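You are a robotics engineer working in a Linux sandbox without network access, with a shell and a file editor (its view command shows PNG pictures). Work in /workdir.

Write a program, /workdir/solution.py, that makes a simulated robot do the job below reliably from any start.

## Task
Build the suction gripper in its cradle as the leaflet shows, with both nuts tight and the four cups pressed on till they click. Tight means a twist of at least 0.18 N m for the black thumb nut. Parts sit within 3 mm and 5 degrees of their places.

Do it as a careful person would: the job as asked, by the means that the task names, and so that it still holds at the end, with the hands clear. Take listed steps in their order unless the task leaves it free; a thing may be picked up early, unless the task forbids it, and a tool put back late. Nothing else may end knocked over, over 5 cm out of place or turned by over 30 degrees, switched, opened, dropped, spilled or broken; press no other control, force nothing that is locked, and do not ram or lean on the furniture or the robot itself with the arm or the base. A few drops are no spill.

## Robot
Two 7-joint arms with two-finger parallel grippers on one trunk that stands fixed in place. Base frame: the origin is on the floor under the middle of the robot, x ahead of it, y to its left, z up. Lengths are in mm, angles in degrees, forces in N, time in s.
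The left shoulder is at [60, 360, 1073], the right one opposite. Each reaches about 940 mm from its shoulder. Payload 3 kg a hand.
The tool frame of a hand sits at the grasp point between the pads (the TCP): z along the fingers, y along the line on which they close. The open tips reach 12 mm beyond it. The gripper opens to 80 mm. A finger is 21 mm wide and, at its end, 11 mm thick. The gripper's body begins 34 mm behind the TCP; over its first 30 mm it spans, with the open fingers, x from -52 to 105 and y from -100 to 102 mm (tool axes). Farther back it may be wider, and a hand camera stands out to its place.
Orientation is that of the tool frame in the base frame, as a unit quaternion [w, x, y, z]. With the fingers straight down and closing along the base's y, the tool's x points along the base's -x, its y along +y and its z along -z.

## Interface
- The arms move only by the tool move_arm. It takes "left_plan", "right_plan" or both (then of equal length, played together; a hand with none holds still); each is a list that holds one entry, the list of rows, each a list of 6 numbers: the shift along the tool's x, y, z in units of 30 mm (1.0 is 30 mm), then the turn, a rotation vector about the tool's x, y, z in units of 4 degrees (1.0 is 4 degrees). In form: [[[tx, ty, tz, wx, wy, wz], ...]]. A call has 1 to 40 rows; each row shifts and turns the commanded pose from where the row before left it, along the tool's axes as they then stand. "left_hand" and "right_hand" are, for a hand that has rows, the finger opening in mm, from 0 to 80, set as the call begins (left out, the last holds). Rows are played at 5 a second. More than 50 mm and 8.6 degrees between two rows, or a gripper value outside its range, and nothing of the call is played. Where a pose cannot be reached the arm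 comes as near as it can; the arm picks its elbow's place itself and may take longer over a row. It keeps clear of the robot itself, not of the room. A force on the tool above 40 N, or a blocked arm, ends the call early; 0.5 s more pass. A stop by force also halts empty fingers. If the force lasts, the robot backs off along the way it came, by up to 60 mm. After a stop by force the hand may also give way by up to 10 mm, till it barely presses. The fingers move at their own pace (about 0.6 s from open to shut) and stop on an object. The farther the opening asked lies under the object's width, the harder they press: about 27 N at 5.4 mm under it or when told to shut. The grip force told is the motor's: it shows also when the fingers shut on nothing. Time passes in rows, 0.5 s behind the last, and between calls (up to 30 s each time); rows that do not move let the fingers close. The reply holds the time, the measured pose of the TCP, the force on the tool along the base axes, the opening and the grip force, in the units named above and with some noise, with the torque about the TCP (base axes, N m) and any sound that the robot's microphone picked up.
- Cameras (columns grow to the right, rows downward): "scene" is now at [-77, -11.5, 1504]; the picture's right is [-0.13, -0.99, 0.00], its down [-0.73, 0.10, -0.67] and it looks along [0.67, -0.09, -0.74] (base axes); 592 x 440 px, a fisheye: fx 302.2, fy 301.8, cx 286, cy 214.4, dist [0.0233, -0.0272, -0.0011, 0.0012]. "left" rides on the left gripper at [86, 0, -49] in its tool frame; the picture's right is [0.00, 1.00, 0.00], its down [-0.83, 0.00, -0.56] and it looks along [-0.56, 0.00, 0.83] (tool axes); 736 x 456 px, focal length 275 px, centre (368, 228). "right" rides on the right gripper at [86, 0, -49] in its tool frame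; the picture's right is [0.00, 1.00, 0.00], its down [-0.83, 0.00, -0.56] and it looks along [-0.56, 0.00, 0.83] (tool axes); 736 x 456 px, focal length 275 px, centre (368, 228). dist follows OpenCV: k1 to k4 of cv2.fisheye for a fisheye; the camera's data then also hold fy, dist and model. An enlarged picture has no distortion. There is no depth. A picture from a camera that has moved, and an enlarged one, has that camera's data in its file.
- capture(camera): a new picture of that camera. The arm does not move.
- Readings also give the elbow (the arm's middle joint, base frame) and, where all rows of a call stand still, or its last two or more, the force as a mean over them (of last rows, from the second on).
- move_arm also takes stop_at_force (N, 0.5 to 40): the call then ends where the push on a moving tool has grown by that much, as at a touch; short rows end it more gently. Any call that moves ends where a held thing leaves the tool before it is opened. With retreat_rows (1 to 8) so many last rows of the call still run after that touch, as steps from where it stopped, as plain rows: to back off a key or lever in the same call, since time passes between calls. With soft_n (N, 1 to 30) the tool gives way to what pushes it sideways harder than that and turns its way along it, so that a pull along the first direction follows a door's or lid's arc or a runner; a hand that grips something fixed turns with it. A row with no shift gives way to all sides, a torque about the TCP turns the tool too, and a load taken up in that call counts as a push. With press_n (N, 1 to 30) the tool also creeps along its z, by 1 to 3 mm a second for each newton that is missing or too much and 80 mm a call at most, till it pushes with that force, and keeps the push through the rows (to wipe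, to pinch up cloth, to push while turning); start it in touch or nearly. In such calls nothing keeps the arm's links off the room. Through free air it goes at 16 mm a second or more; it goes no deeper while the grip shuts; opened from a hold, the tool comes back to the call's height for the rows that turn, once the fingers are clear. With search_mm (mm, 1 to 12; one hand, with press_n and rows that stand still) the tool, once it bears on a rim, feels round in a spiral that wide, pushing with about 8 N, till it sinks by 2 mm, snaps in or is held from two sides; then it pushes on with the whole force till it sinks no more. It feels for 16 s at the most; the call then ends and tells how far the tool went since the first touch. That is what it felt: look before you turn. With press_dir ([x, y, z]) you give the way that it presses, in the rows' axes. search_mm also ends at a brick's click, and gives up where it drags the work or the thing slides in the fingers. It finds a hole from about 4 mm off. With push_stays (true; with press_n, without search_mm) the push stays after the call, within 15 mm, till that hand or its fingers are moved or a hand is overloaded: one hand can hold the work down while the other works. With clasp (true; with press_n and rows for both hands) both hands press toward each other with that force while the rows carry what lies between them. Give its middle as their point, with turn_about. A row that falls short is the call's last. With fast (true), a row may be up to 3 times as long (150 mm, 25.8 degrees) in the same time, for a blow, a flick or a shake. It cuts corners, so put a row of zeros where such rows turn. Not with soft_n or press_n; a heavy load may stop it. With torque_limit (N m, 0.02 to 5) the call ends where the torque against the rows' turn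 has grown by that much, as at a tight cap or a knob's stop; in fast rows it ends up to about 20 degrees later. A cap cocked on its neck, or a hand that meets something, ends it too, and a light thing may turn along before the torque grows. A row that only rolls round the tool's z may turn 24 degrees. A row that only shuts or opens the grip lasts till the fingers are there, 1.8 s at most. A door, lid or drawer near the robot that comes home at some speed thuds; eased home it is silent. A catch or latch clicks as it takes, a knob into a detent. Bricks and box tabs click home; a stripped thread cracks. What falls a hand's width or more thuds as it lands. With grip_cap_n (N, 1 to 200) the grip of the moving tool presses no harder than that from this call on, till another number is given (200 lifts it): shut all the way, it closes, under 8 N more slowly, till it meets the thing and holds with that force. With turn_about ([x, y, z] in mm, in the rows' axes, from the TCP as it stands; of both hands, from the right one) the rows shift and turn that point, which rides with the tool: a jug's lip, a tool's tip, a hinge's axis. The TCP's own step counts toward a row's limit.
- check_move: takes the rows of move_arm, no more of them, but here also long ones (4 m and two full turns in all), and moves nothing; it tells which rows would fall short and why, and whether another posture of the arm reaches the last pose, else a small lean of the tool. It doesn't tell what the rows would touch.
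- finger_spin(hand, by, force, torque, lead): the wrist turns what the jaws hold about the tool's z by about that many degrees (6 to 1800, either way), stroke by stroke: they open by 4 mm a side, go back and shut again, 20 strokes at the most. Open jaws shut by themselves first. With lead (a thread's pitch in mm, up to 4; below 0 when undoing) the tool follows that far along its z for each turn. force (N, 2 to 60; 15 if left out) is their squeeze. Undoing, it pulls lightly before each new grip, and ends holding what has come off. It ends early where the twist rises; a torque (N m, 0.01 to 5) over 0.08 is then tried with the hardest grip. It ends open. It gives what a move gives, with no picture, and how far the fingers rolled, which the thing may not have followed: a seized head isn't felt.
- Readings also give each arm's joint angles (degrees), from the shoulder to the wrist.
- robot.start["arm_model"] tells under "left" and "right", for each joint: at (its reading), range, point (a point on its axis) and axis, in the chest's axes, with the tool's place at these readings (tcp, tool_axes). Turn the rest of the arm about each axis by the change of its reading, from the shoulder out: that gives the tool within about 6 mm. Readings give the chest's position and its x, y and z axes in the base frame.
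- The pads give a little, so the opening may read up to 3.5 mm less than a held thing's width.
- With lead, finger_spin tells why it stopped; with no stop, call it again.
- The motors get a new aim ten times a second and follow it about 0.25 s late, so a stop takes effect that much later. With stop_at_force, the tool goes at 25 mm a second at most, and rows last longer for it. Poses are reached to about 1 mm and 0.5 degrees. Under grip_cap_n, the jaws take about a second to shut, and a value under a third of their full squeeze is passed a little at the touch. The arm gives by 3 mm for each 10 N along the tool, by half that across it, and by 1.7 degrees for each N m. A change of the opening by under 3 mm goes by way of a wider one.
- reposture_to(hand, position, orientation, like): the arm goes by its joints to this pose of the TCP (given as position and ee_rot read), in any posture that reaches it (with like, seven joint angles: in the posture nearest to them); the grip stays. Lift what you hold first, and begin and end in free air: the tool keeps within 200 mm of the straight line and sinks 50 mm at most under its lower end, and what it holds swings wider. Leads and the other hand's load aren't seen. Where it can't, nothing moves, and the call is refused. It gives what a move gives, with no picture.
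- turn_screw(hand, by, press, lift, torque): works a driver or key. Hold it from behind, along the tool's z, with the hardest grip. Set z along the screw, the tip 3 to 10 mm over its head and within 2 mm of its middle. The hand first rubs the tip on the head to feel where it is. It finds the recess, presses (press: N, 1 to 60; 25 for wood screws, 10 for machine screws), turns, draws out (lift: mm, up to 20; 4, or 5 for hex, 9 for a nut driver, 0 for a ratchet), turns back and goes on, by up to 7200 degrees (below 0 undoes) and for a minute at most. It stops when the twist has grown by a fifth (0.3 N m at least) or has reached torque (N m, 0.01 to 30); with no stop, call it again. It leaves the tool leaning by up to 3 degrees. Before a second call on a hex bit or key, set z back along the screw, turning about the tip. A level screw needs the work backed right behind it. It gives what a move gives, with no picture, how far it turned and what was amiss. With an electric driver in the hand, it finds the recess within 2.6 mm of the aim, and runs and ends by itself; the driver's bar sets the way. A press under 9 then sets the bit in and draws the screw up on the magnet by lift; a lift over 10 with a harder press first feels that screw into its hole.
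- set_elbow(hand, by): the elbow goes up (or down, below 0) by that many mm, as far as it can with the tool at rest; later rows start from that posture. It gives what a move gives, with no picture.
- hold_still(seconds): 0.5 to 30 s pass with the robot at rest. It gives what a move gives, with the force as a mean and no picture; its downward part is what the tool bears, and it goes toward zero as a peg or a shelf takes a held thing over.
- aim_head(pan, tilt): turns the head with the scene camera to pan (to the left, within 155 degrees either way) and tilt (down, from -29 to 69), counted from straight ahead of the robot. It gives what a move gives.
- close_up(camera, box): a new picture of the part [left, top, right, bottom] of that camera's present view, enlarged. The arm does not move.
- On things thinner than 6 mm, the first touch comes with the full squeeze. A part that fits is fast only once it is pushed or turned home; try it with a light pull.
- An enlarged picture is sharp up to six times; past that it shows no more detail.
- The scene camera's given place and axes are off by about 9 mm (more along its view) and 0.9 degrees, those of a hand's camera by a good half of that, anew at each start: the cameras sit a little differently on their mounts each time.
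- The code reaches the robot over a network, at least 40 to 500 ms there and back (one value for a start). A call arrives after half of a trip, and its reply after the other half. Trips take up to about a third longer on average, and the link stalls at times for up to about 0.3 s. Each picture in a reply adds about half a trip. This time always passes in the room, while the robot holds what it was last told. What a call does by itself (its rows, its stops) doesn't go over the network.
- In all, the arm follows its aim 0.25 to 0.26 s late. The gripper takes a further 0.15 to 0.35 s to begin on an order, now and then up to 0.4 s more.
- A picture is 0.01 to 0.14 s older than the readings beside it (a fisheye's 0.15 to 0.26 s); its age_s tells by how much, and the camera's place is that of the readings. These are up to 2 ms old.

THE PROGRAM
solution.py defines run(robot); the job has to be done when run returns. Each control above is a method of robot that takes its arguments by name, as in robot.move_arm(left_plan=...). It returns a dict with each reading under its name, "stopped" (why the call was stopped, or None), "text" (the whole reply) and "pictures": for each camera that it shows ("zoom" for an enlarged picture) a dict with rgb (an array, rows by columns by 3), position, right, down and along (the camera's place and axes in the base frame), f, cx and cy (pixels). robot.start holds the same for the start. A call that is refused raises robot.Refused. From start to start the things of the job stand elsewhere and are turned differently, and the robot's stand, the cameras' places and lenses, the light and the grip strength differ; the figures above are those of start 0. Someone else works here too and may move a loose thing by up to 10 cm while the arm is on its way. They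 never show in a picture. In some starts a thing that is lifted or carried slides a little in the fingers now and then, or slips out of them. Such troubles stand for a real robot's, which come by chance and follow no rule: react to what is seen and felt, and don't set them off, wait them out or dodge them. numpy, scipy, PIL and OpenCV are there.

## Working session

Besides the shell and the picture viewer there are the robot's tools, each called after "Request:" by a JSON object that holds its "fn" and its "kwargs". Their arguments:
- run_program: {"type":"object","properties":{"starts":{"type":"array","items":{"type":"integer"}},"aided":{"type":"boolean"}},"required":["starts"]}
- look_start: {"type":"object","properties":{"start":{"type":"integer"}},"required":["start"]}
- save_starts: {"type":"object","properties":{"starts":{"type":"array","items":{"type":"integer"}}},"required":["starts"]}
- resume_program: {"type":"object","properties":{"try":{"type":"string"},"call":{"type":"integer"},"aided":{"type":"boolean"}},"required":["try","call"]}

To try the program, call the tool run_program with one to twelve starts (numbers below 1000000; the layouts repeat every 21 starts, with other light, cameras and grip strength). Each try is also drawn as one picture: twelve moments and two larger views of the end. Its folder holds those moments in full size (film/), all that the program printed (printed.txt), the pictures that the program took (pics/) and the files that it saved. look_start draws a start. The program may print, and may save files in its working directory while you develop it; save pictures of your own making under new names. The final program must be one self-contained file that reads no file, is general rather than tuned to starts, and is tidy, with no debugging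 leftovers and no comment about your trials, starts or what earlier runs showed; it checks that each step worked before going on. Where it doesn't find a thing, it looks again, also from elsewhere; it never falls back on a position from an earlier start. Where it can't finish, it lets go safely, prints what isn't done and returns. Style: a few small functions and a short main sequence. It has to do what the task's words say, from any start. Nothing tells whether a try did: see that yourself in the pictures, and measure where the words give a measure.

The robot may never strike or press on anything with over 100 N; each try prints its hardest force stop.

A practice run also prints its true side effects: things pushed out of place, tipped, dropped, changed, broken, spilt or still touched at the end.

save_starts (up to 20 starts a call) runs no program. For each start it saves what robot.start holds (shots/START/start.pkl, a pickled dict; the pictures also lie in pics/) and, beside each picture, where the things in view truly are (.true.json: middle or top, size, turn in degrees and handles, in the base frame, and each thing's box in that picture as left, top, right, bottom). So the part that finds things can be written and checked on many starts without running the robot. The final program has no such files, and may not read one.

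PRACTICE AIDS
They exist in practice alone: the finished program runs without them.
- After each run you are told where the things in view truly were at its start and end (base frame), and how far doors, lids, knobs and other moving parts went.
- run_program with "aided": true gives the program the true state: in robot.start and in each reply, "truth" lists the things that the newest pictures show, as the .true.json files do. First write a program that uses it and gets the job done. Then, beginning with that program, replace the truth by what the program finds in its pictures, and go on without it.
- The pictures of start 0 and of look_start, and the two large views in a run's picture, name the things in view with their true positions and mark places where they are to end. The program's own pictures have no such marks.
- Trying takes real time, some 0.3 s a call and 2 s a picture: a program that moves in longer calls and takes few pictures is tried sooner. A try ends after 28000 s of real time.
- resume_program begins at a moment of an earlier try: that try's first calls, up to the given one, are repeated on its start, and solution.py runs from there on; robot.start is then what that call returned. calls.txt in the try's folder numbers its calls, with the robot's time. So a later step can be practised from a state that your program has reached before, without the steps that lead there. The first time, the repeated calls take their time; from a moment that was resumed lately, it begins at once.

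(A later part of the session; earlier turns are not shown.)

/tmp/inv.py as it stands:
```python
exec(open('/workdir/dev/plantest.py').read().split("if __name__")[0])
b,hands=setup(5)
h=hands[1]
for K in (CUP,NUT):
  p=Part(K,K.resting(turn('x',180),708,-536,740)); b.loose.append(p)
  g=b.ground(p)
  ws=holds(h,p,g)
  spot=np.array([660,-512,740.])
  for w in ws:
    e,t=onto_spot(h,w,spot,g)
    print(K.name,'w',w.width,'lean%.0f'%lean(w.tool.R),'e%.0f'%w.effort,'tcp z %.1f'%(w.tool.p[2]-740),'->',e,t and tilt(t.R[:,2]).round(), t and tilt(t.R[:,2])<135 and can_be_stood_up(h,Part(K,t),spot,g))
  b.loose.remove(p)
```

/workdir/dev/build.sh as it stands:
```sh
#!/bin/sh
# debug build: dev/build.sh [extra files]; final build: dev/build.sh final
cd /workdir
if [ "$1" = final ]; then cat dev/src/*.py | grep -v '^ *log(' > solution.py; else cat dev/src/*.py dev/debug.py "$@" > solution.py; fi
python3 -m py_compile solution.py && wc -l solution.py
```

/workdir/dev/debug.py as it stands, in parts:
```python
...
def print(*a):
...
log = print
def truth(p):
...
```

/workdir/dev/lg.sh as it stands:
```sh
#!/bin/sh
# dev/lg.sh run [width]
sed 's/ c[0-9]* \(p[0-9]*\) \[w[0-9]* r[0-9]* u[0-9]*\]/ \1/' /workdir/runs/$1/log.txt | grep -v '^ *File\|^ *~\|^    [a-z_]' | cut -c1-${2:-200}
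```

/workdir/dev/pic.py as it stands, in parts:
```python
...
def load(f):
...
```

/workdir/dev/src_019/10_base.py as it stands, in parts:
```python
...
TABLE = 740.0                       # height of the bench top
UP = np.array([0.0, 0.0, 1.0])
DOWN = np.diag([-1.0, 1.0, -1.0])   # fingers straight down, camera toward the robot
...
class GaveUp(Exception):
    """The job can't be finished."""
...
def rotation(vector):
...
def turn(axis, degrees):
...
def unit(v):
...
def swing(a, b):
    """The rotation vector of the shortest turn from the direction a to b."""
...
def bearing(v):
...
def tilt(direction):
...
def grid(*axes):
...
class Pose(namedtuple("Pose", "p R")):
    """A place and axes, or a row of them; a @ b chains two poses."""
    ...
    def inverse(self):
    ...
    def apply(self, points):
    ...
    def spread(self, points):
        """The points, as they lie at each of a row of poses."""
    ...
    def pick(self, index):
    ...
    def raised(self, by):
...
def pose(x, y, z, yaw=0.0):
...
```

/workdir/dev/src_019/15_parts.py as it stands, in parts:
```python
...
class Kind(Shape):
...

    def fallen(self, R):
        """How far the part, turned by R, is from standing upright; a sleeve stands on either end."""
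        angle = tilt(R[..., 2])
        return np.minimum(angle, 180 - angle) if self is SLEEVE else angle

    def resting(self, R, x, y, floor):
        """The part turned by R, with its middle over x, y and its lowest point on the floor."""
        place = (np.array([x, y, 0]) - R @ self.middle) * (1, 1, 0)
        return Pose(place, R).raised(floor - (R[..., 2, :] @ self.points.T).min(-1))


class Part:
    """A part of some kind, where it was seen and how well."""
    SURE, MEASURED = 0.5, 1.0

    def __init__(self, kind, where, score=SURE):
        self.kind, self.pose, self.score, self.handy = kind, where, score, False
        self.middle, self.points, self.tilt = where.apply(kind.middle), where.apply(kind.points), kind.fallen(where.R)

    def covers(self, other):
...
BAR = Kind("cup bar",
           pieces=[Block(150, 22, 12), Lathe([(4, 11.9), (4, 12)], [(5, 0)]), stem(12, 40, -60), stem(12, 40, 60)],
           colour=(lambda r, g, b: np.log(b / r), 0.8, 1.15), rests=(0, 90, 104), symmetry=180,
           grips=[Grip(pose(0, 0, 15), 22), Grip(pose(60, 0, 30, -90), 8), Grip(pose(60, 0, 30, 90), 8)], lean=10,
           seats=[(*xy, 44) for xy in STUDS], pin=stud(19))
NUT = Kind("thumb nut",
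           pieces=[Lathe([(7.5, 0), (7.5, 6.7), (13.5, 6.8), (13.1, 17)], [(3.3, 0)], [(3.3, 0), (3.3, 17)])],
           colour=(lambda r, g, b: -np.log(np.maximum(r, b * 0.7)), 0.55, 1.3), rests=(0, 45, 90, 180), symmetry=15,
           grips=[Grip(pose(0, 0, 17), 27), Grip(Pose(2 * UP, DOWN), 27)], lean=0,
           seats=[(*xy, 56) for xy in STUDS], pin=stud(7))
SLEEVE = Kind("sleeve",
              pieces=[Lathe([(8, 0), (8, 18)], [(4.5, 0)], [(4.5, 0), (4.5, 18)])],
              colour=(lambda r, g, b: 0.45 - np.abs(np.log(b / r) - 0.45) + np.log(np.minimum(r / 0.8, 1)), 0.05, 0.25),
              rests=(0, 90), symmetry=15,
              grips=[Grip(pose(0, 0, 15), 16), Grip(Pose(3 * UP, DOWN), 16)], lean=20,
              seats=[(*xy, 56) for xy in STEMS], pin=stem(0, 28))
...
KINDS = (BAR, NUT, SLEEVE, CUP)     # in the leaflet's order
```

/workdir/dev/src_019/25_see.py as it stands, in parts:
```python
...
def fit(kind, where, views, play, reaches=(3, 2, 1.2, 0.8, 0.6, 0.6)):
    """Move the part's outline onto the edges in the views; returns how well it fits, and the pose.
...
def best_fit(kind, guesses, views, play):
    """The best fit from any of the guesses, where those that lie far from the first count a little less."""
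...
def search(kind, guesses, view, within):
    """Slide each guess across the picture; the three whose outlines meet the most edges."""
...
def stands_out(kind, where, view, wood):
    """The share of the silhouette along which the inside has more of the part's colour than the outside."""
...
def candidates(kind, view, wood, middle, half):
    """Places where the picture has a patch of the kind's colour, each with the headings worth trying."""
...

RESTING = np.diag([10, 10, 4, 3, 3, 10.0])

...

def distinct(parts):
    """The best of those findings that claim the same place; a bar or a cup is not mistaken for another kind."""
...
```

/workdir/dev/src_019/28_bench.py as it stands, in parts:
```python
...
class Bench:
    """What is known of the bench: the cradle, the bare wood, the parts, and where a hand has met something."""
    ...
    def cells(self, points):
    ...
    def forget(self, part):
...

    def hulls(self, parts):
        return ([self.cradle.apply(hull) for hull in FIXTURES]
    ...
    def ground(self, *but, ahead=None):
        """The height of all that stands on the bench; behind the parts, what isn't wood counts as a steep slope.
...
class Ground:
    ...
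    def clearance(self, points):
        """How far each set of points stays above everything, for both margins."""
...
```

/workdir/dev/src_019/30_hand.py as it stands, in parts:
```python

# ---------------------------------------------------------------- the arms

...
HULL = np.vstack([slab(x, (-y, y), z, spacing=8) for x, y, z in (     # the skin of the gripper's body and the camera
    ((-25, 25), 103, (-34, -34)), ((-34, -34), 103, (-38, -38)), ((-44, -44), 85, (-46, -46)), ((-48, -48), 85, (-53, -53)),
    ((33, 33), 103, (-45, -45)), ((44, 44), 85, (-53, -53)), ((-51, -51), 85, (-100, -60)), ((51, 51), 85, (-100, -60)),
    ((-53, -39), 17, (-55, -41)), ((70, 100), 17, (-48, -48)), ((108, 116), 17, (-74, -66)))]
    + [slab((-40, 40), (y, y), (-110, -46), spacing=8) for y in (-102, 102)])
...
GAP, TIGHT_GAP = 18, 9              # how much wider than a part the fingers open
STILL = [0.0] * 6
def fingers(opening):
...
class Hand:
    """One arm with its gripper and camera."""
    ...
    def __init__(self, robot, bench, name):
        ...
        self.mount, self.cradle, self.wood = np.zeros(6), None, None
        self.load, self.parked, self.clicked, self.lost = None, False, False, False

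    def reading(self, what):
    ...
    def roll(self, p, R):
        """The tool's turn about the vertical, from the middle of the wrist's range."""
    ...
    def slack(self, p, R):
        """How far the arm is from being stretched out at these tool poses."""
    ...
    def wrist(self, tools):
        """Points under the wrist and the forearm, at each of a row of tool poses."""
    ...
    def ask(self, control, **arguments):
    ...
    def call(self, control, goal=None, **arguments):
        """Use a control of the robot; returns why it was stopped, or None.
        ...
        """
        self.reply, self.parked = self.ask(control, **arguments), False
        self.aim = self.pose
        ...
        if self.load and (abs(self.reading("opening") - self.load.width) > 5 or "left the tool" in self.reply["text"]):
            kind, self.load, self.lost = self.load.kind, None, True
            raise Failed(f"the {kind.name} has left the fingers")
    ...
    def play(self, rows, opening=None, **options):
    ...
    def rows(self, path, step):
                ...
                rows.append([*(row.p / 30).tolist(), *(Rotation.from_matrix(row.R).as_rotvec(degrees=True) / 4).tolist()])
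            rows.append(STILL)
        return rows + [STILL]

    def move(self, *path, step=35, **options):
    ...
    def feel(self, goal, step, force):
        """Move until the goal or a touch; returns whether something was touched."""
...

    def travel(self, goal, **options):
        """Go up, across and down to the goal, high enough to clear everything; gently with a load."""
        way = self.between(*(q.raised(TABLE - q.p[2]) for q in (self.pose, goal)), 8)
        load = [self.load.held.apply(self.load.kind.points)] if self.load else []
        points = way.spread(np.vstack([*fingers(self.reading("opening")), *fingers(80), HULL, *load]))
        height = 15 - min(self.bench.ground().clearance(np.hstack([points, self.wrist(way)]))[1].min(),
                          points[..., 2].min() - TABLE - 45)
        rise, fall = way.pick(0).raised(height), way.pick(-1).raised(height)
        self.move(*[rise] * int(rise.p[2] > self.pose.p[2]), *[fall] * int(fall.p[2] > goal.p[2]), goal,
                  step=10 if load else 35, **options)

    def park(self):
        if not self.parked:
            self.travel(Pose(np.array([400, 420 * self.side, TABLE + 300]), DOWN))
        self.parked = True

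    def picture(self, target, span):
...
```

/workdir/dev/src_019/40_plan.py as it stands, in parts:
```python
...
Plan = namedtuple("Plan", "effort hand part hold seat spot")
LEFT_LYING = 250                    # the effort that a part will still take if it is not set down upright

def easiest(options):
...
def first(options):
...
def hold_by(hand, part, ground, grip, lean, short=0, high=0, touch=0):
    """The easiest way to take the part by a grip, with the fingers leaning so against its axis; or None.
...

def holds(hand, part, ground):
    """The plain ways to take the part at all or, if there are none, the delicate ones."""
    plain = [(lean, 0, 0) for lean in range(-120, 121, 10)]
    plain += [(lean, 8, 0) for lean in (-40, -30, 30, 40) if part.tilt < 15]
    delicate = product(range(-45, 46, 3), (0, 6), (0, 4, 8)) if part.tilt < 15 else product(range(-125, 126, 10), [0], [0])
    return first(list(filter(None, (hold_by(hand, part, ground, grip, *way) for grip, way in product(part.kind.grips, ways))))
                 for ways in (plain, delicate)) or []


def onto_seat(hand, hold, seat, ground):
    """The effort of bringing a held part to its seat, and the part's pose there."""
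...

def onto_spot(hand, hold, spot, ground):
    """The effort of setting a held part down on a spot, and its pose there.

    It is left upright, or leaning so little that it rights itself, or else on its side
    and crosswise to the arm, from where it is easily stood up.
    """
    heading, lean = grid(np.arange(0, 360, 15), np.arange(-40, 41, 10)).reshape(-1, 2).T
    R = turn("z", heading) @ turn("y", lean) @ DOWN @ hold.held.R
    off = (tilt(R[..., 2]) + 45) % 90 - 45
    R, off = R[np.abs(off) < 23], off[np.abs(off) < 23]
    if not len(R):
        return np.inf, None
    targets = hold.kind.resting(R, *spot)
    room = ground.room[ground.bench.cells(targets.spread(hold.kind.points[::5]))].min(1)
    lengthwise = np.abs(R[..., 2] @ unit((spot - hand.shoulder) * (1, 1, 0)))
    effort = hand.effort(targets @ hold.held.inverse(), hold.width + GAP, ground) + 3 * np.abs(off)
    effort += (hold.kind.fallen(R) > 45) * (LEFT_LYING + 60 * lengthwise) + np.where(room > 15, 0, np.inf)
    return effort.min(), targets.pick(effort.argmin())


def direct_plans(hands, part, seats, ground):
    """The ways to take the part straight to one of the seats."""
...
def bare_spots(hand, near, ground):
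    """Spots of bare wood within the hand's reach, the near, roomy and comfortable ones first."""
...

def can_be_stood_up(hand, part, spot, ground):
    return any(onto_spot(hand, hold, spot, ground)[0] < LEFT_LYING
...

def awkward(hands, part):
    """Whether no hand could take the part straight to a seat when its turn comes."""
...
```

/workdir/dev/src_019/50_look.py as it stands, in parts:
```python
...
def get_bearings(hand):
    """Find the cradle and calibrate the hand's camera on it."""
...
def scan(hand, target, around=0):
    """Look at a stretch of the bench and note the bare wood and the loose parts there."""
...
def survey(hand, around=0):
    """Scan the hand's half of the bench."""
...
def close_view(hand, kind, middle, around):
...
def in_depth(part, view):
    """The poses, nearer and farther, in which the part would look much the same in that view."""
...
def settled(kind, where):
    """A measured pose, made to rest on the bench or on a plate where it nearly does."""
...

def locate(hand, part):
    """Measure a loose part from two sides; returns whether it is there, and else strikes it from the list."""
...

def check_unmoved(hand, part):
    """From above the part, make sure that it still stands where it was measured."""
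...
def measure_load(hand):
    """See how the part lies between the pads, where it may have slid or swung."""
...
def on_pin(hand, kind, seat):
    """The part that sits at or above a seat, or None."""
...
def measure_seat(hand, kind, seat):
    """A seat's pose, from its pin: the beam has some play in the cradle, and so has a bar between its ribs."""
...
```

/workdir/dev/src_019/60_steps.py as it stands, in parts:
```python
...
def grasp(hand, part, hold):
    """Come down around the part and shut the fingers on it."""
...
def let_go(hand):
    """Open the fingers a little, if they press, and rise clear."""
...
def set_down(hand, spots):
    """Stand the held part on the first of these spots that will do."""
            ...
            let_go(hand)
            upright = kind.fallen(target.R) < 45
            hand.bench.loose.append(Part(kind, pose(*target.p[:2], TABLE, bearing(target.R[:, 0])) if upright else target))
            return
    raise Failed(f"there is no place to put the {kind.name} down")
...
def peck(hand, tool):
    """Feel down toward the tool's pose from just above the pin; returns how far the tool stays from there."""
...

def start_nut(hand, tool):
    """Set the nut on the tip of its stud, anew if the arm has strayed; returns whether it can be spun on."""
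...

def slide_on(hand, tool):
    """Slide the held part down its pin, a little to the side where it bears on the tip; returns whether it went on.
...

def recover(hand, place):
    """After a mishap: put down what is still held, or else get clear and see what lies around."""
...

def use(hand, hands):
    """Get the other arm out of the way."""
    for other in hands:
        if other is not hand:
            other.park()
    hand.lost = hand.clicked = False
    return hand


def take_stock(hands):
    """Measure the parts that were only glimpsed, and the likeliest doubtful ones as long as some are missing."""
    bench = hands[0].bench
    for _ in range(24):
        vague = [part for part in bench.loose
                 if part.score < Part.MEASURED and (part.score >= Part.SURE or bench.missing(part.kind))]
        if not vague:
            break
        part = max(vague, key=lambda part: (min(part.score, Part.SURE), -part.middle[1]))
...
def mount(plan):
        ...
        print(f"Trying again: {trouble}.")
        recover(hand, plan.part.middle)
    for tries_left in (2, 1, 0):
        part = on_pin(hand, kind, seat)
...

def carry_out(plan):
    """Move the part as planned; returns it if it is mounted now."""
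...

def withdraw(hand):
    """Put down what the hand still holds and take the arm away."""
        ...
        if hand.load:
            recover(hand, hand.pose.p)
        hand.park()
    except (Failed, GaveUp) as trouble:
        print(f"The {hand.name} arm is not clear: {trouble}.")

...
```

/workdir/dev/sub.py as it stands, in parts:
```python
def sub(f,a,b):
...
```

```bash
cd /workdir; cat > /tmp/ed.py <<'E'
exec(open('/workdir/dev/sub.py').read())
sub('15_parts.py','''    def fallen(self, R):
        """How far the part, turned by R, is from standing upright; a sleeve stands on either end."""
        angle = tilt(R[..., 2])
        return np.minimum(angle, 180 - angle) if self is SLEEVE else angle
''','''    def fallen(self, R):
        """How far the part, turned by R, is from standing upright; a sleeve stands on either end."""
        angle = tilt(R[..., 2])
        return np.minimum(angle, 180 - angle) if self is SLEEVE else angle

    def upset(self, R):
        """The quarter turns that it takes to stand it up."""
        return np.digitize(self.fallen(R), (35, 125))
''')
sub('15_parts.py','''        self.middle, self.points, self.tilt = where.apply(kind.middle), where.apply(kind.points), kind.fallen(where.R)
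''','''        self.middle, self.points = where.apply(kind.middle), where.apply(kind.points)
        self.tilt, self.upset = kind.fallen(where.R), kind.upset(where.R)
''')
between('40_plan.py','LEFT_LYING = 250','\n','QUARTER_TURN = 250                  # the effort of taking a part once more to turn it by a quarter')
between('40_plan.py','def holds(','def onto_seat','''def holds(hand, part, ground):
    """The plain ways to take the part at all or, if there are none, the delicate ones."""
    on_end = not 15 < part.tilt < 165
    plain = [(lean, 0, 0) for lean in range(-120, 121, 10)] + [(lean, 8, 0) for lean in (-40, -30, 30, 40) if on_end]
    delicate = product(range(-45, 46, 3), (0, 6), (0, 4, 8)) if on_end else product(range(-135, 136, 5), [0], [0])
    return first(list(filter(None, (hold_by(hand, part, ground, grip, *way) for grip, way in product(part.kind.grips, ways))))
                 for ways in (plain, delicate)) or []


''')
between('40_plan.py','def onto_spot(','def direct_plans','''def onto_spot(hand, hold, spot, ground):
    """The effort of setting a held part down on a spot and of what is then left to do, and its pose there.

    It is left upright, or leaning so little that it rights itself, or else on its side
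    and crosswise to the arm, from where it is easily stood up; upside down only as a last resort.
    """
    heading, lean = grid(np.arange(0, 360, 15), np.arange(-40, 41, 10)).reshape(-1, 2).T
    R = turn("z", heading) @ turn("y", lean) @ DOWN @ hold.held.R
    off = np.abs((tilt(R[..., 2]) + 45) % 90 - 45)
    R, off = R[off < 23], off[off < 23]
    if not len(R):
        return np.inf, None
    targets = hold.kind.resting(R, *spot)
    room = ground.room[ground.bench.cells(targets.spread(hold.kind.points[::5]))].min(1)
    lengthwise = np.abs(R[..., 2] @ unit((spot - hand.shoulder) * (1, 1, 0)))
    effort = hand.effort(targets @ hold.held.inverse(), hold.width + GAP, ground) + np.where(room > 15, 3 * off, np.inf)
    effort += hold.kind.upset(R) * (QUARTER_TURN + 60 * lengthwise)
    return effort.min(), targets.pick(effort.argmin())


''')
between('40_plan.py','def can_be_stood_up(','def awkward','''def can_be_righted(hand, part, spot, ground):
    """Whether the hand can turn a fallen part a quarter toward upright."""
    return any(onto_spot(hand, hold, spot, ground)[0] < QUARTER_TURN * part.upset
               for hold in holds(hand, part, ground) if part.kind.fallen(DOWN @ hold.held.R) < 90 * part.upset - 20)


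def relay_plan(hands, part, seats):
    """An easy way to stand the part where it can be taken to one of the seats when its turn comes, or None."""
    def plan(hand, ways, spot):
        there = Part(part.kind, pose(*spot, bearing(part.pose.R[:, 0])))
        if not any(direct_plans([other for other in hands if other.slack(there.middle, DOWN) > 10], there, seats, later)):
            return None
        best = easiest(Plan(hold.effort + onto_spot(hand, hold, spot, now)[0], hand, part, hold, None, spot) for hold in ways)
        there = best and Part(part.kind, onto_spot(hand, best.hold, spot, now)[1])
        if there and there.upset and not can_be_righted(hand, there, spot, now):
            return None if there.covers(part) else best._replace(effort=best.effort + QUARTER_TURN)
        return best

    now, later = hands[0].bench.ground(part), hands[0].bench.ground(part, ahead=part.kind)
    plans = []
    for hand in hands:
        if ways := holds(hand, part, now):
            found = filter(None, (plan(hand, ways, spot) for spot in bare_spots(hand, part.middle, now)[:250]))
            plans += islice(found, 12 if part.upset else 3)
    return easiest(plans)


''')
sub('60_steps.py','''            upright = kind.fallen(target.R) < 45
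            hand.bench.loose.append(Part(kind, pose(*target.p[:2], TABLE, bearing(target.R[:, 0])) if upright else target))
''','''            upright = pose(*target.p[:2], TABLE, bearing(target.R[:, 0]))
            hand.bench.loose.append(Part(kind, target if kind.upset(target.R) else upright))
''')
E
python3 /tmp/ed.py; OMP_NUM_THREADS=1 python3 /tmp/inv.py 2>&1 | sed 's/can_be_stood_up/x/' | tail -3; sed -i 's/can_be_stood_up/can_be_righted/' /tmp/inv.py;  OMP_NUM_THREADS=1 python3 /tmp/inv.py
```

```text
    print(K.name,'w',w.width,'lean%.0f'%lean(w.tool.R),'e%.0f'%w.effort,'tcp z %.1f'%(w.tool.p[2]-740),'->',e,t and tilt(t.R[:,2]).round(), t and tilt(t.R[:,2])<135 and x(h,Part(K,t),spot,g))
                                                                                                                                                                         ^^^^^^^^^^^^^^^
NameError: name 'x' is not defined
cup w 27 lean30 e45 tcp z 26.1 -> 352.920464542968 110.0 False
cup w 27 lean20 e35 tcp z 25.4 -> 520.0383136794514 180.0 False
cup w 27 lean10 e25 tcp z 24.1 -> 510.03831005719644 180.0 False
cup w 27 lean0 e15 tcp z 22.5 -> 500.03831005719655 180.0 False
cup w 27 lean10 e25 tcp z 24.1 -> 510.03831005719644 180.0 False
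cup w 27 lean20 e35 tcp z 25.4 -> 520.0383136794514 180.0 False
cup w 27 lean30 e45 tcp z 26.1 -> 530.0383100571966 180.0 False
cup w 27 lean40 e56 tcp z 26.4 -> 343.0121430640438 110.0 False
cup w 27 lean30 e69 tcp z 26.1 -> 352.933119611759 110.0 False
cup w 27 lean30 e69 tcp z 26.1 -> 352.9981761960824 110.0 False
cup w 27 lean40 e80 tcp z 26.4 -> 323.0441435451165 100.0 True
thumb nut w 27 lean30 e45 tcp z 18.6 -> 382.78542451725855 110.0 False
thumb nut w 27 lean20 e35 tcp z 17.9 -> 520.0383136794514 180.0 False
thumb nut w 27 lean10 e25 tcp z 16.6 -> 510.03831005719644 180.0 False
thumb nut w 27 lean0 e15 tcp z 15.0 -> 500.03831005719655 180.0 False
thumb nut w 27 lean10 e25 tcp z 16.6 -> 510.03831005719644 180.0 False
thumb nut w 27 lean20 e35 tcp z 17.9 -> 520.0383136794514 180.0 False
thumb nut w 27 lean30 e45 tcp z 18.6 -> 530.0383100571966 180.0 False
thumb nut w 27 lean40 e56 tcp z 18.9 -> 343.01105573404266 110.0 False
thumb nut w 27 lean30 e69 tcp z 18.6 -> 352.9342062950511 110.0 False
thumb nut w 27 lean30 e69 tcp z 18.6 -> 530.0639002819361 180.0 False
thumb nut w 27 lean40 e80 tcp z 18.9 -> 342.9983914810425 110.0 False
```

```bash
cd /workdir; cat > /tmp/ed.py <<'E'
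exec(open('/workdir/dev/sub.py').read())
sub('15_parts.py','''        return Pose(place, R).raised(floor - (R[..., 2, :] @ self.points.T).min(-1))
''','''        return Pose(place, R).raised(floor - (R[..., 2, :] @ self.points.T).min(-1))

    def released(self, where):
        """The pose in which it comes to rest on the bench when it is let go there."""
        axis = where.R[:, 2]
        rest = turn("z", bearing(axis)) @ turn("y", min(self.rests, key=lambda rest: abs(rest - tilt(axis)))) @ UP
        return self.resting(rotation(swing(axis, rest)) @ where.R, *where.apply(self.middle)[:2], TABLE)
''')
sub('15_parts.py','rests=(0, 90), symmetry','rests=(0, 90, 180), symmetry')
sub('40_plan.py','''[(lean, 0, 0) for lean in range(-120, 121, 10)] + [''','''[(lean, 0, 0) for lean in (*range(-120, 121, 10), -45, 45)] + [''')
sub('40_plan.py','np.arange(-40, 41, 10))','np.arange(-45, 46, 5))')
sub('40_plan.py','Part(part.kind, onto_spot(hand, best.hold, spot, now)[1])','Part(part.kind, part.kind.released(onto_spot(hand, best.hold, spot, now)[1]))')
sub('60_steps.py','''            upright = pose(*target.p[:2], TABLE, bearing(target.R[:, 0]))
            hand.bench.loose.append(Part(kind, target if kind.upset(target.R) else upright))
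''','''            hand.bench.loose.append(Part(kind, kind.released(target)))
''')
sub('30_hand.py','''            rows.append(STILL)
        return rows + [STILL]
''','''            rows += [STILL] * (step > 10)
        return rows + [STILL] * 2
''')
between('30_hand.py','    def travel(','    def park','''    def travel(self, goal, **options):
        """Go to the goal clear of everything: high and quickly when empty, gently and just above things with a load."""
        way = self.between(*(q.raised(TABLE - q.p[2]) for q in (self.pose, goal)), 8)
        front = self.load.held.apply(self.load.kind.points) if self.load else np.vstack(fingers(80))
        points = np.hstack([way.spread(np.vstack([front, *fingers(self.reading("opening")), HULL])), self.wrist(way)])
        heights = 12 - self.bench.ground().clearance(points)[1]
        if not (self.load and self.bench.all_known()):
            heights[:] = max(heights.max() + 3, TABLE + 60 - points[..., 2].min())
        heights[[0, -1]] = np.maximum(heights[[0, -1]], np.array([self.pose.p[2], goal.p[2]]) - TABLE)
        rows = np.arange(len(heights))
        heights = (heights - 9 * np.maximum(np.abs(rows - rows[:, None]) - 1, 0)).max(1)
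        self.move(*map(way.raised(heights).pick, rows if self.load else (0, -1)), goal, step=10 if self.load else 35, **options)

''')
sub('28_bench.py','''    def hulls(self, parts):''','''    def all_known(self):
        """Whether every part is accounted for, with one in a hand."""
        known = sum(part.score >= Part.SURE for part in self.loose) + len(self.mounted)
        return known + 1 >= sum(len(kind.seats) for kind in KINDS)

    def hulls(self, parts):''')
E
python3 /tmp/ed.py; sed -i 's/Part(K,t)/Part(K,K.released(t))/' /tmp/inv.py; OMP_NUM_THREADS=1 python3 /tmp/inv.py
```

```text
cup w 27 lean30 e45 tcp z 26.1 -> 352.920464542968 110.0 True
cup w 27 lean20 e35 tcp z 25.4 -> 520.0383136794514 180.0 False
cup w 27 lean10 e25 tcp z 24.1 -> 510.03831005719644 180.0 False
cup w 27 lean0 e15 tcp z 22.5 -> 500.03831005719655 180.0 False
cup w 27 lean10 e25 tcp z 24.1 -> 510.03831005719644 180.0 False
cup w 27 lean20 e35 tcp z 25.4 -> 520.0383136794514 180.0 False
cup w 27 lean30 e45 tcp z 26.1 -> 530.0383100571966 180.0 False
cup w 27 lean40 e56 tcp z 26.4 -> 333.03448920109315 105.0 True
cup w 27 lean45 e61 tcp z 26.4 -> 318.05042791589557 100.0 True
cup w 27 lean30 e69 tcp z 26.1 -> 342.94982779156305 105.0 True
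cup w 27 lean30 e69 tcp z 26.1 -> 352.9981761960824 110.0 True
cup w 27 lean40 e80 tcp z 26.4 -> 323.0441435451165 100.0 True
thumb nut w 27 lean30 e45 tcp z 18.6 -> 373.5530641130683 105.0 True
thumb nut w 27 lean20 e35 tcp z 17.9 -> 520.0383136794514 180.0 False
thumb nut w 27 lean10 e25 tcp z 16.6 -> 510.03831005719644 180.0 False
thumb nut w 27 lean0 e15 tcp z 15.0 -> 500.03831005719655 180.0 False
thumb nut w 27 lean10 e25 tcp z 16.6 -> 510.03831005719644 180.0 False
thumb nut w 27 lean20 e35 tcp z 17.9 -> 520.0383136794514 180.0 False
thumb nut w 27 lean30 e45 tcp z 18.6 -> 530.0383100571966 180.0 False
thumb nut w 27 lean40 e56 tcp z 18.9 -> 343.01105573404266 110.0 True
thumb nut w 27 lean45 e61 tcp z 18.9 -> 328.03322889995167 105.0 True
thumb nut w 27 lean30 e69 tcp z 18.6 -> 352.9342062950511 110.0 True
thumb nut w 27 lean30 e69 tcp z 18.6 -> 530.0639002819361 180.0 False
thumb nut w 27 lean40 e80 tcp z 18.9 -> 333.0237880273261 105.0 True
```

```bash
cd /workdir; cat > dev/exp/e4.py <<'E'


def _mean(hand):
    hand.call(hand.robot.hold_still, seconds=1.0, goal=hand.aim)
    return np.array(hand.reading("contact_force"))


def _pull(hand, tool, tag):
    at = hand.aim
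    f0 = _mean(hand)
    hand.move(at.raised(3), step=1.5)
    f1 = _mean(hand)
    log("PULL", tag, hand.pose.p - tool.p, "f0", f0, "f1", f1)
    hand.feel(at.raised(-1), 1.5, 3)
    log("   back", hand.pose.p - tool.p)


def _run(robot):
    bench = Bench()
    hands = [Hand(robot, bench, name) for name in ("left", "right")]
    for hand in hands:
        get_bearings(use(hand, hands))
        survey(hand)
    bench.loose = [p for p in bench.loose if p.score > 0.45]
    for p in list(bench.loose):
        if p.kind is NUT:
            locate(use(min(hands, key=lambda hand: np.linalg.norm(hand.shoulder - p.middle)), hands), p)
    seats = list(NUT.seats)
    for variant in (0, 1):
        plan = easiest(plan for part in bench.loose if part.kind is NUT for plan in direct_plans(hands, part, seats, bench.ground(part)))
        hand = use(plan.hand, hands)
        seats.remove(plan.seat)
        seat = measure_seat(hand, NUT, plan.seat)
        grasp(hand, plan.part, plan.hold)
        effort, target = onto_seat(hand, hand.load, seat, bench.ground())
        hand.travel((target @ hand.load.held.inverse()).raised(21))
        measure_load(hand)
        tool = target @ hand.load.held.inverse()
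        peck(hand, tool)
        _pull(hand, tool, "touch")
        if variant == 0:
            for n in (1, 1, 2, 2):
                hand.play([[0, 0, 0, 0, 0, 5.0]] * n + [STILL], press_n=2)
                log("rolled", n * 20, hand.pose.p - tool.p, hand.reading("contact_force"), hand.reading("moment"), hand.reply["stopped"])
                _pull(hand, tool, "roll")
        else:
            hand.load = None
            for by in (30, 60, 90, 180):
                hand.call(robot.finger_spin, hand=hand.name, by=by, force=15, torque=0.28, lead=1.0)
                log("spin", by, hand.reply["fingers rolled"], hand.reply["stopped"], hand.pose.p - tool.p, hand.roll(*hand.pose), hand.reading("opening"), hand.reading("joint angles"))
                hand.play([STILL] * 2, opening=0, goal=hand.aim)
                _pull(hand, tool, "spun %.1f" % hand.reading("opening"))
        let_go(hand)
        on_pin(hand, NUT, seat)
E
dev/build.sh dev/exp/e4.py
```

```text
1465 solution.py
```

Request:
{"fn": "run_program", "kwargs": {"starts": [1,8], "aided": true}}

```text
start 1: the program ran to its end; ended at 433 s after 159 calls; force stops 0; side effects: none; picture: runs/020_start1/film.png
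truly, at the start (base frame, mm): cup bar middle [654.0, 284.0, 760.0], turned -33.0 degrees; white sleeve middle [756.0, 232.0, 749.0], turned -132.0 degrees; white sleeve middle [789.0, 335.0, 757.0], turned 117.0 degrees; cup bar middle [680.0, -96.0, 760.0], turned -89.0 degrees; white sleeve middle [599.0, 34.0, 749.0], turned 48.0 degrees; white sleeve middle [633.0, 437.0, 749.0], turned 156.0 degrees; black thumb nut middle [612.0, 333.0, 748.0], turned -168.0 degrees; orange suction cup middle [875.0, -304.0, 756.0], turned 3.0 degrees; orange suction cup middle [885.0, -171.0, 756.0], turned -5.0 degrees; black thumb nut middle [623.0, -230.0, 748.0], turned -65.0 degrees; orange suction cup middle [702.0, -305.0, 756.0], turned -87.0 degrees; orange suction cup middle [855.0, -89.0, 756.0], turned -85.0 degrees; gripper beam middle [714.0, 83.0, 775.0], turned -90.0 degrees
truly, at the end (base frame, mm): cup bar middle [654.0, 284.0, 760.0], turned -33.0 degrees; white sleeve middle [756.0, 232.0, 749.0], turned -132.0 degrees; white sleeve middle [789.0, 335.0, 757.0], turned 117.0 degrees; cup bar middle [680.0, -96.0, 760.0], turned -89.0 degrees; white sleeve middle [599.0, 34.0, 749.0], turned 48.0 degrees; white sleeve middle [633.0, 437.0, 749.0], turned 156.0 degrees; black thumb nut middle [714.0, 161.0, 810.0], turned 54.0 degrees; orange suction cup middle [875.0, -304.0, 756.0], turned 3.0 degrees; orange suction cup middle [885.0, -171.0, 756.0], turned -5.0 degrees; black thumb nut middle [714.0, 5.0, 809.0], turned -55.0 degrees; orange suction cup middle [702.0, -305.0, 756.0], turned -87.0 degrees; orange suction cup middle [855.0, -89.0, 756.0], turned -85.0 degrees; gripper beam middle [714.0, 83.0, 775.0], turned -90.0 degrees; gripper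 leaflet middle [1066.0, 73.0, 873.0], turned -91.0 degrees

start 8: the program ran to its end; ended at 312 s after 111 calls; force stops 0; side effects: none; picture: runs/020_start8/film.png
truly, at the start (base frame, mm): cup bar middle [621.0, 141.0, 760.0], turned 140.0 degrees; white sleeve middle [615.0, 44.0, 749.0], turned 31.0 degrees; white sleeve middle [848.0, 317.0, 749.0], turned 128.0 degrees; cup bar middle [623.0, -246.0, 760.0], turned -109.0 degrees; white sleeve middle [724.0, 108.0, 749.0], turned -158.0 degrees; white sleeve middle [571.0, 173.0, 749.0], turned 83.0 degrees; black thumb nut middle [641.0, 275.0, 748.0], turned 82.0 degrees; orange suction cup middle [602.0, -401.0, 756.0], turned -20.0 degrees; orange suction cup middle [816.0, -213.0, 756.0], turned 88.0 degrees; black thumb nut middle [919.0, -389.0, 748.0], turned 13.0 degrees; orange suction cup middle [743.0, -440.0, 756.0], turned -98.0 degrees; orange suction cup middle [878.0, -257.0, 756.0], turned -35.0 degrees; gripper beam middle [714.0, -59.0, 775.0], turned -90.0 degrees
truly, at the end (base frame, mm): cup bar middle [621.0, 141.0, 760.0], turned 140.0 degrees; white sleeve middle [615.0, 44.0, 749.0], turned 31.0 degrees; white sleeve middle [848.0, 317.0, 749.0], turned 128.0 degrees; cup bar middle [623.0, -246.0, 760.0], turned -109.0 degrees; white sleeve middle [724.0, 108.0, 749.0], turned -158.0 degrees; white sleeve middle [571.0, 173.0, 749.0], turned 83.0 degrees; black thumb nut middle [714.0, 20.0, 810.0], turned -57.0 degrees; orange suction cup middle [602.0, -401.0, 756.0], turned -20.0 degrees; orange suction cup middle [816.0, -213.0, 756.0], turned 88.0 degrees; black thumb nut middle [919.0, -389.0, 748.0], turned 13.0 degrees; orange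 suction cup middle [743.0, -440.0, 756.0], turned -98.0 degrees; orange suction cup middle [878.0, -257.0, 756.0], turned -35.0 degrees; gripper beam middle [714.0, -58.0, 775.0], turned -90.0 degrees; gripper leaflet middle [1062.0, -59.0, 873.0], turned -90.0 degrees

    _run(Spy(robot))
    ~~~~^^^^^^^^^^^^
  File "solution.py", line 1442, in _run
    hand = use(plan.hand, hands)
               ^^^^^^^^^
AttributeError: 'NoneType' object has no attribute 'hand'
```

```bash
cd /workdir; dev/lg.sh 020_start1 220; dev/lg.sh 020_start8 220 | head -24
```

```text
 177 p30 locate thumb nut 0.80 2 [ 623.24 -229.81  747.79] 0.45 T:nut 623,-230,748 t0
 196 p32 locate thumb nut 0.83 2 [611.58 332.96 747.52] 0.34 T:nut 612,333,748 t0
 209 p34 seat 0.68 [-0.47  0.21  0.18]
 215 p35 unmoved 0.77 [-0.38  0.07 -0.31] T:nut 612,333,748 t0
 220 p35 grasp [-1.26  1.32 -0.2 ] None
 222 p35 shut 27.10 21.40 [0.20 0.60 0.50]
 230 p36 load 0.77 [ 0.09 -0.25  0.46 -0.07  0.22  0.  ] [712.82 161.71 822.94] T:nut 713,162,824 t0
 234 p36   felt [-0.39  0.64  6.26] [0.30 -0.30 -0.40] stopped
 239 p36 PULL touch [-0.59  0.64  9.56] f0 [-0.3 -0.1  1. ] f1 [-0.4 -0.3  0.3]
 241 p36    back [-0.59  0.64  6.26]
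 242 p36 rolled 20 [-0.59  0.64  6.26] [-1.10 0.10 3.00] [-0.03 0.00 -0.06] None
 247 p36 PULL roll [-0.99  0.34  7.16] f0 [-0.2 -0.1  2.4] f1 [-0.1 -2.9 -2.6]
 249 p36    back [0.21 0.74 6.26]
 250 p36 rolled 20 [-0.09  0.74  6.16] [-1.50 0.90 3.00] [-0.06 0.03 0.00] None
 255 p36 PULL roll [-0.09  0.44  7.06] f0 [-2.3  0.7  3.7] f1 [ 0.2 -2.5 -4.5]
 256 p36    back [-0.09  0.74  6.76]
 258 p36 rolled 40 [-0.59  1.14  6.46] [-2.70 2.40 2.90] [-0.01 0.04 -0.02] None
 263 p36 PULL roll [-0.49  0.74  6.96] f0 [-2.2  1.5  3.1] f1 [-2.7  1.8 -2. ]
 264 p36    back [-0.59  0.94  6.46]
 266 p36 rolled 40 [-0.79  1.44  6.06] [-2.60 2.00 2.00] [0.04 0.03 -0.02] None
 271 p36 PULL roll [-0.69  0.54  6.56] f0 [-1.1  2.4  2.3] f1 [-0.6  1.3 -1.6]
 272 p36    back [-0.69  0.64  6.06]
 286 p38 on_pin thumb nut 0.72 [ 0.38 78.17 61.53] 0.23 0.03 T:nut 714,161,810 t0
 302 p40 seat 0.74 [-0.42 -0.09 -0.29]
 308 p41 unmoved 0.72 [-0.29 -0.51 -0.44] T:nut 623,-230,748 t0
 313 p41 grasp [-0.66  0.08  0.9 ] None
 315 p41 shut 27.20 21.00 [0.10 0.00 -0.10]
 325 p42 load 0.78 [ 0.04  0.05  0.22 -0.03 -0.41 -0.  ] [712.34   5.23 825.09] T:nut 713,5,825 t1
 330 p42   felt [0.1  0.46 6.02] [0.80 -1.00 0.80] stopped
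 335 p42 PULL touch [-0.1  -0.14  9.52] f0 [-0.4 -0.9  0.3] f1 [ 0.4 -0.7 -0.2]
 336 p42    back [0.2  0.46 6.12]
 342 p42 spin 30 30.00 None [0.1  0.26 5.82] -29.55 42.20 [10.90 58.40 27.00 71.20 -27.80 57.00 -2.60]
 349 p42 PULL spun 26.8 [0.2  0.26 7.62] f0 [-0.3  0.2 -0.1] f1 [ 1.2  1.6 -3.1]
 350 p42    back [0.3  0.46 6.52]
 357 p42 spin 60 60.00 None [-0.5   0.86  6.62] -89.57 42.60 [21.70 54.80 10.80 72.70 -11.10 53.50 49.90]
 364 p42 PULL spun 26.8 [-0.9   0.76  8.52] f0 [ 0.4 -3.2 -0.1] f1 [-0.8  0.2 -3.6]
 365 p42    back [0.2  0.06 7.22]
 379 p42 spin 90 90.00 None [ 0.5  -0.04  6.62] -119.47 42.20 [26.00 54.20 4.40 73.10 -4.10 52.60 76.40]
 386 p42 PULL spun 26.7 [ 0.1  -0.24  7.52] f0 [-0.2  0.4  0.8] f1 [ 1.1  1.5 -3.4]
 388 p42    back [0.5  0.46 6.92]
 405 p42 spin 180 180.00 None [ 0.5  -0.34  6.02] -119.55 42.30 [29.60 54.30 -0.70 72.70 1.00 53.00 74.00]
 412 p42 PULL spun 26.6 [ 0.2  -0.24  8.32] f0 [ 0.2 -0.2 -0.4] f1 [-0.4  0.9 -2.5]
 413 p42    back [ 0.7  -0.84  6.22]
 433 p44 on_pin thumb nut 0.82 [  0.05 -77.51  60.76] 0.19 -0.19 T:nut 714,5,809 t0
 194 p30 locate thumb nut 0.80 2 [ 919.26 -389.51  748.18] 0.57 T:nut 919,-389,748 t0
 214 p32 locate thumb nut 0.85 2 [640.91 274.6  747.86] 0.23 T:nut 641,275,748 t0
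 228 p34 seat 0.72 [-0.36  0.35  0.05]
 234 p35 unmoved 0.73 [-0.12 -0.01  0.02] T:nut 641,275,748 t0
 238 p35 grasp [-0.17 -0.11 -0.2 ] None
 240 p35 shut 26.40 42.60 [0.20 -0.20 -0.80]
 251 p36 load 0.72 [-0.17 -0.09 -0.25 -0.06 -0.65  0.  ] [715.09  19.92 825.55] T:nut 715,20,826 t1
 256 p36   felt [ 0.28 -0.2   6.51] [-0.60 1.10 0.00] stopped
 261 p36 PULL touch [-0.02  0.    9.01] f0 [-0.3 -0.7  0.3] f1 [ 0.3  0.6 -0.1]
 263 p36    back [ 0.18 -0.1   6.31]
 265 p36 rolled 20 [0.48 0.1  6.31] [-1.60 -0.10 2.70] [-0.02 0.10 -0.04] None
 270 p36 PULL roll [ 0.68 -0.1   6.71] f0 [-0.8  1.   3. ] f1 [-0.4 -0.4 -1.6]
 272 p36    back [0.18 0.1  6.31]
 273 p36 rolled 20 [0.18 0.2  6.21] [0.20 0.50 2.30] [-0.07 -0.06 0.02] None
 278 p36 PULL roll [-0.12 -0.3   8.11] f0 [-0.3  1.4  1.7] f1 [ 0.8 -1.1 -3.6]
 280 p36    back [0.38 0.7  6.41]
 282 p36 rolled 40 [0.38 0.7  6.21] [-1.70 1.60 2.30] [-0.03 -0.10 -0.02] None
 287 p36 PULL roll [0.08 0.2  7.31] f0 [-2.   0.4  2. ] f1 [-0.8 -2.9 -3.9]
 288 p36    back [0.48 0.6  6.71]
 290 p36 rolled 40 [0.48 0.6  6.41] [-1.60 2.10 2.00] [-0.24 0.04 0.00] None
 296 p36 PULL roll [-0.02  0.1   7.91] f0 [-0.4  1.   1.7] f1 [ 0.  -1.3 -4. ]
 297 p36    back [0.18 0.3  7.51]
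 311 p38 on_pin thumb nut 0.80 [ 0.09 78.94 61.31] 0.17 -0.03 T:nut 714,20,810 t0
 311 p38 Traceback (most recent call last):
```

```bash
cd /workdir; cat > /tmp/ed.py <<'E'
exec(open('/workdir/dev/sub.py').read())
between('60_steps.py','def start_nut(','def slide_on','''def thread_holds(hand):
    """Turn the nut a little on the tip of its stud and try it with a light pull."""
    hand.play([[0, 0, 0, 0, 0, 5.0]] * 2 + [STILL], press_n=2)
    started = hand.aim
    hand.move(started.raised(4), step=1.5)
    pull = -hand.reading("contact_force")[2]
    log("  pulled", hand.pose.p - started.p, pull)
    hand.move(started, step=1.5)
    return pull > 1.2


def start_nut(hand, tool):
    """Set the nut on the tip of its stud, anew if the arm has strayed; returns whether its thread has caught."""
    if tilt(-tool.R[:, 2]) > 3 or np.linalg.norm(hand.load.held.p[:2]) > 2:
        return False
    return any(np.hypot(x, y) < 0.9 and gap < NUT.pin.height + 2 and thread_holds(hand)
               for x, y, gap in (peck(hand, tool) for _ in range(4)))


''')
between('60_steps.py','def recover(','# ------','''def recover(hand):
    """After a mishap: put down what is still held, or else get clear and see what lies around."""
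    for _ in range(3):
        place = hand.pose.p
        try:
            if hand.load:
                return set_down(hand, bare_spots(hand, place, hand.bench.ground()))
            let_go(hand)
            for around in (0, 150) if hand.cradle else ():
                scan(hand, place, around)
            return
        except Failed as trouble:
            print(f"Trying again: {trouble}.")
    raise GaveUp(f"the {hand.name} hand can't get free")


def attempt(step, hands, *arguments):
    """Try a step and get over any mishap in it; returns what the step does, or None."""
    try:
        return step(hands, *arguments)
    except Failed as trouble:
        print(f"Trying again: {trouble}.")
    for hand in hands:
        if hand.busy:
            recover(hand)
    return None


''')
between('60_steps.py','def use(','def take_stock','''def use(hand, hands):
    """Get the other arm out of the way."""
    for other in hands:
        if other is not hand:
            other.park()
    hand.clicked = False
    return hand


def get_ready(hands, hand):
    """Calibrate a hand's camera and survey its half of the bench; returns True."""
    get_bearings(use(hand, hands))
    survey(hand)
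    return True


''')
sub('60_steps.py','recover(hand, plan.part.middle)\n    for tries','recover(hand)\n    for tries')
between('60_steps.py','def carry_out(','def withdraw','''def next_move(hands, kind, seats):
    """Mount a part of that kind on one of the free seats, or make ready for that by moving a part."""
    plan = choose(hands, kind, seats)
    hand, part = use(plan.hand, hands), plan.part
    log("PLAN", part.kind.name, hand.name, plan.seat or plan.spot[:2], "from %d,%d t%d e%d lean%d roll%d slack%d open%d" % (*part.middle[:2], part.tilt, plan.effort, tilt(-plan.hold.tool.R[:, 2]), hand.roll(*plan.hold.tool), hand.slack(*plan.hold.tool), plan.hold.opening))
    if not plan.seat:
        grasp(hand, part, plan.hold)
        set_down(hand, [plan.spot])
    elif part := mount(plan):
        hand.bench.mounted.append(part)
        seats.remove(plan.seat)


def mount_all(hands, kind):
    """One step of the leaflet: all the parts of a kind."""
    seats = list(kind.seats)
    for _ in range(40):
        attempt(next_move, hands, kind, seats)
        if not seats:
            return
    raise GaveUp(f"a {kind.name} could not be mounted")


''')
sub('60_steps.py','recover(hand, hand.pose.p)','recover(hand)')
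sub('60_steps.py','''            get_bearings(use(hand, hands))
            survey(hand)
        for kind''','''            if not any(attempt(get_ready, hands, hand) for _ in range(3)):
                raise GaveUp(f"the {hand.name} hand could not find its bearings")
        for kind''')
sub('60_steps.py','''    except (Failed, GaveUp) as trouble:
        print(f"Not finished''','''    except GaveUp as trouble:
        print(f"Not finished''')
sub('30_hand.py','self.load, self.parked, self.clicked, self.lost = None, False, False, False','self.load, self.parked, self.busy, self.clicked = None, False, False, False')
sub('30_hand.py','self.reply, self.parked = self.ask(control, **arguments), False','self.reply, self.parked, self.busy = self.ask(control, **arguments), False, True')
sub('30_hand.py','kind, self.load, self.lost = self.load.kind, None, True','kind, self.load = self.load.kind, None')
sub('30_hand.py','        self.parked = True\n','        self.parked, self.busy = True, False\n')

between('25_see.py','RESTING = ','def distinct','''RESTING = np.diag([10, 10, 4, 3, 3, 10.0])      # the play of a part that lies free,
PROPPED = np.diag([10, 10, 4, 10, 10, 10.0])    # and of one that leans on something


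def identify(kind, view, wood, x, y, headings, propped):
    """The upright part that best explains the picture at a place and, unless that fits well, the best fallen one."""
    for rests in (range(15, 90, 15), range(90, 180, 15)) if propped else (kind.rests[:1], kind.rests[1:]):
        guesses = [kind.resting(turn("z", heading) @ turn("x", rest), x, y, TABLE + (6 if propped else 2))
                   for rest in rests for heading in (headings if rest % 180 else headings[:1])]
        score, where = max((fit(kind, guess, [view], PROPPED if propped else RESTING)
                            for guess in search(kind, guesses, view, 12)), key=lambda found: found[0])
        if kind is not BAR:
            score *= stands_out(kind, where, view, wood)
        yield Part(kind, where, score * (0.85 if rests[0] else 1))
        if score > 0.6 and not propped:
            return


def find_parts(kind, view, wood, middle, half, propped=False):
    """The loose parts of that kind that the view shows around a point, lying free or else propped at any angle."""
    return [part for place, headings in candidates(kind, view, wood, middle, half)
            for part in identify(kind, view, wood, *place, headings, propped) if part.score > 0.25]


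''')
between('50_look.py','def locate(','def check_unmoved','''def measure(part, views, wood, propped):
    """How well the part fits the views at best, and in which pose."""
    found = [in_depth(seen, view) for view in views for seen in find_parts(part.kind, view, wood, part.middle, 10, propped)]
    return max((best_fit(part.kind, guesses, views, PROPPED if propped else RESTING) for guesses in found),
               key=lambda found: found[0], default=(0, None))


def locate(hand, part):
    """Measure a loose part from two or three sides; returns whether it is there, and else strikes it from the list."""
    bench, kind = hand.bench, part.kind
    views = [close_view(hand, kind, part.middle, around) for around in (0, 150)]
    score, where = measure(part, views, hand.wood, propped=False)
    if score < 0.65:
        views.append(close_view(hand, kind, part.middle, 75))
        score, where = max((measure(part, views, hand.wood, propped) for propped in (False, True)), key=lambda found: found[0])
    log("locate", kind.name, score, len(views), where and where.apply(kind.middle), where and tilt(where.R[:, 2]), truth(part.middle))
    bench.forget(part)
    if score > 0.45:
        bench.loose = distinct(bench.loose + [Part(kind, settled(kind, where), Part.MEASURED)])
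    return score > 0.45


''')
E
python3 /tmp/ed.py
cat > dev/exp/chaos.py <<'E'


_rng = np.random.default_rng()
_travel, _play = Hand.travel, Hand.play
_chaos = dict(armed=False, n=0)
LIMIT = 3600


def _trav(self, goal, **o):
    _chaos["armed"] = bool(self.load) and np.linalg.norm(goal.p - self.pose.p) > 70 and _rng.random() < 0.4 and _chaos["n"] < 7
    try:
        return _travel(self, goal, **o)
    finally:
        _chaos["armed"] = False


def _pl(self, rows, opening=None, **o):
    if _chaos["armed"]:
        _chaos["armed"] = False
        _chaos["n"] += 1
        k = _rng.integers(3, len(rows) - 2)
        _play(self, rows[:k])
        log("CHAOS drop", self.load.kind.name, k, len(rows), self.cradle.inverse().apply((self.pose @ self.load.held).p))
        _play(self, [STILL] * 2, opening=min(80, self.reading("opening") + 8))
    return _play(self, rows, opening, **o)


Hand.travel, Hand.play = _trav, _pl
E
grep -n "lost" dev/src/*.py; dev/build.sh dev/exp/chaos.py
```

```text
1471 solution.py
```

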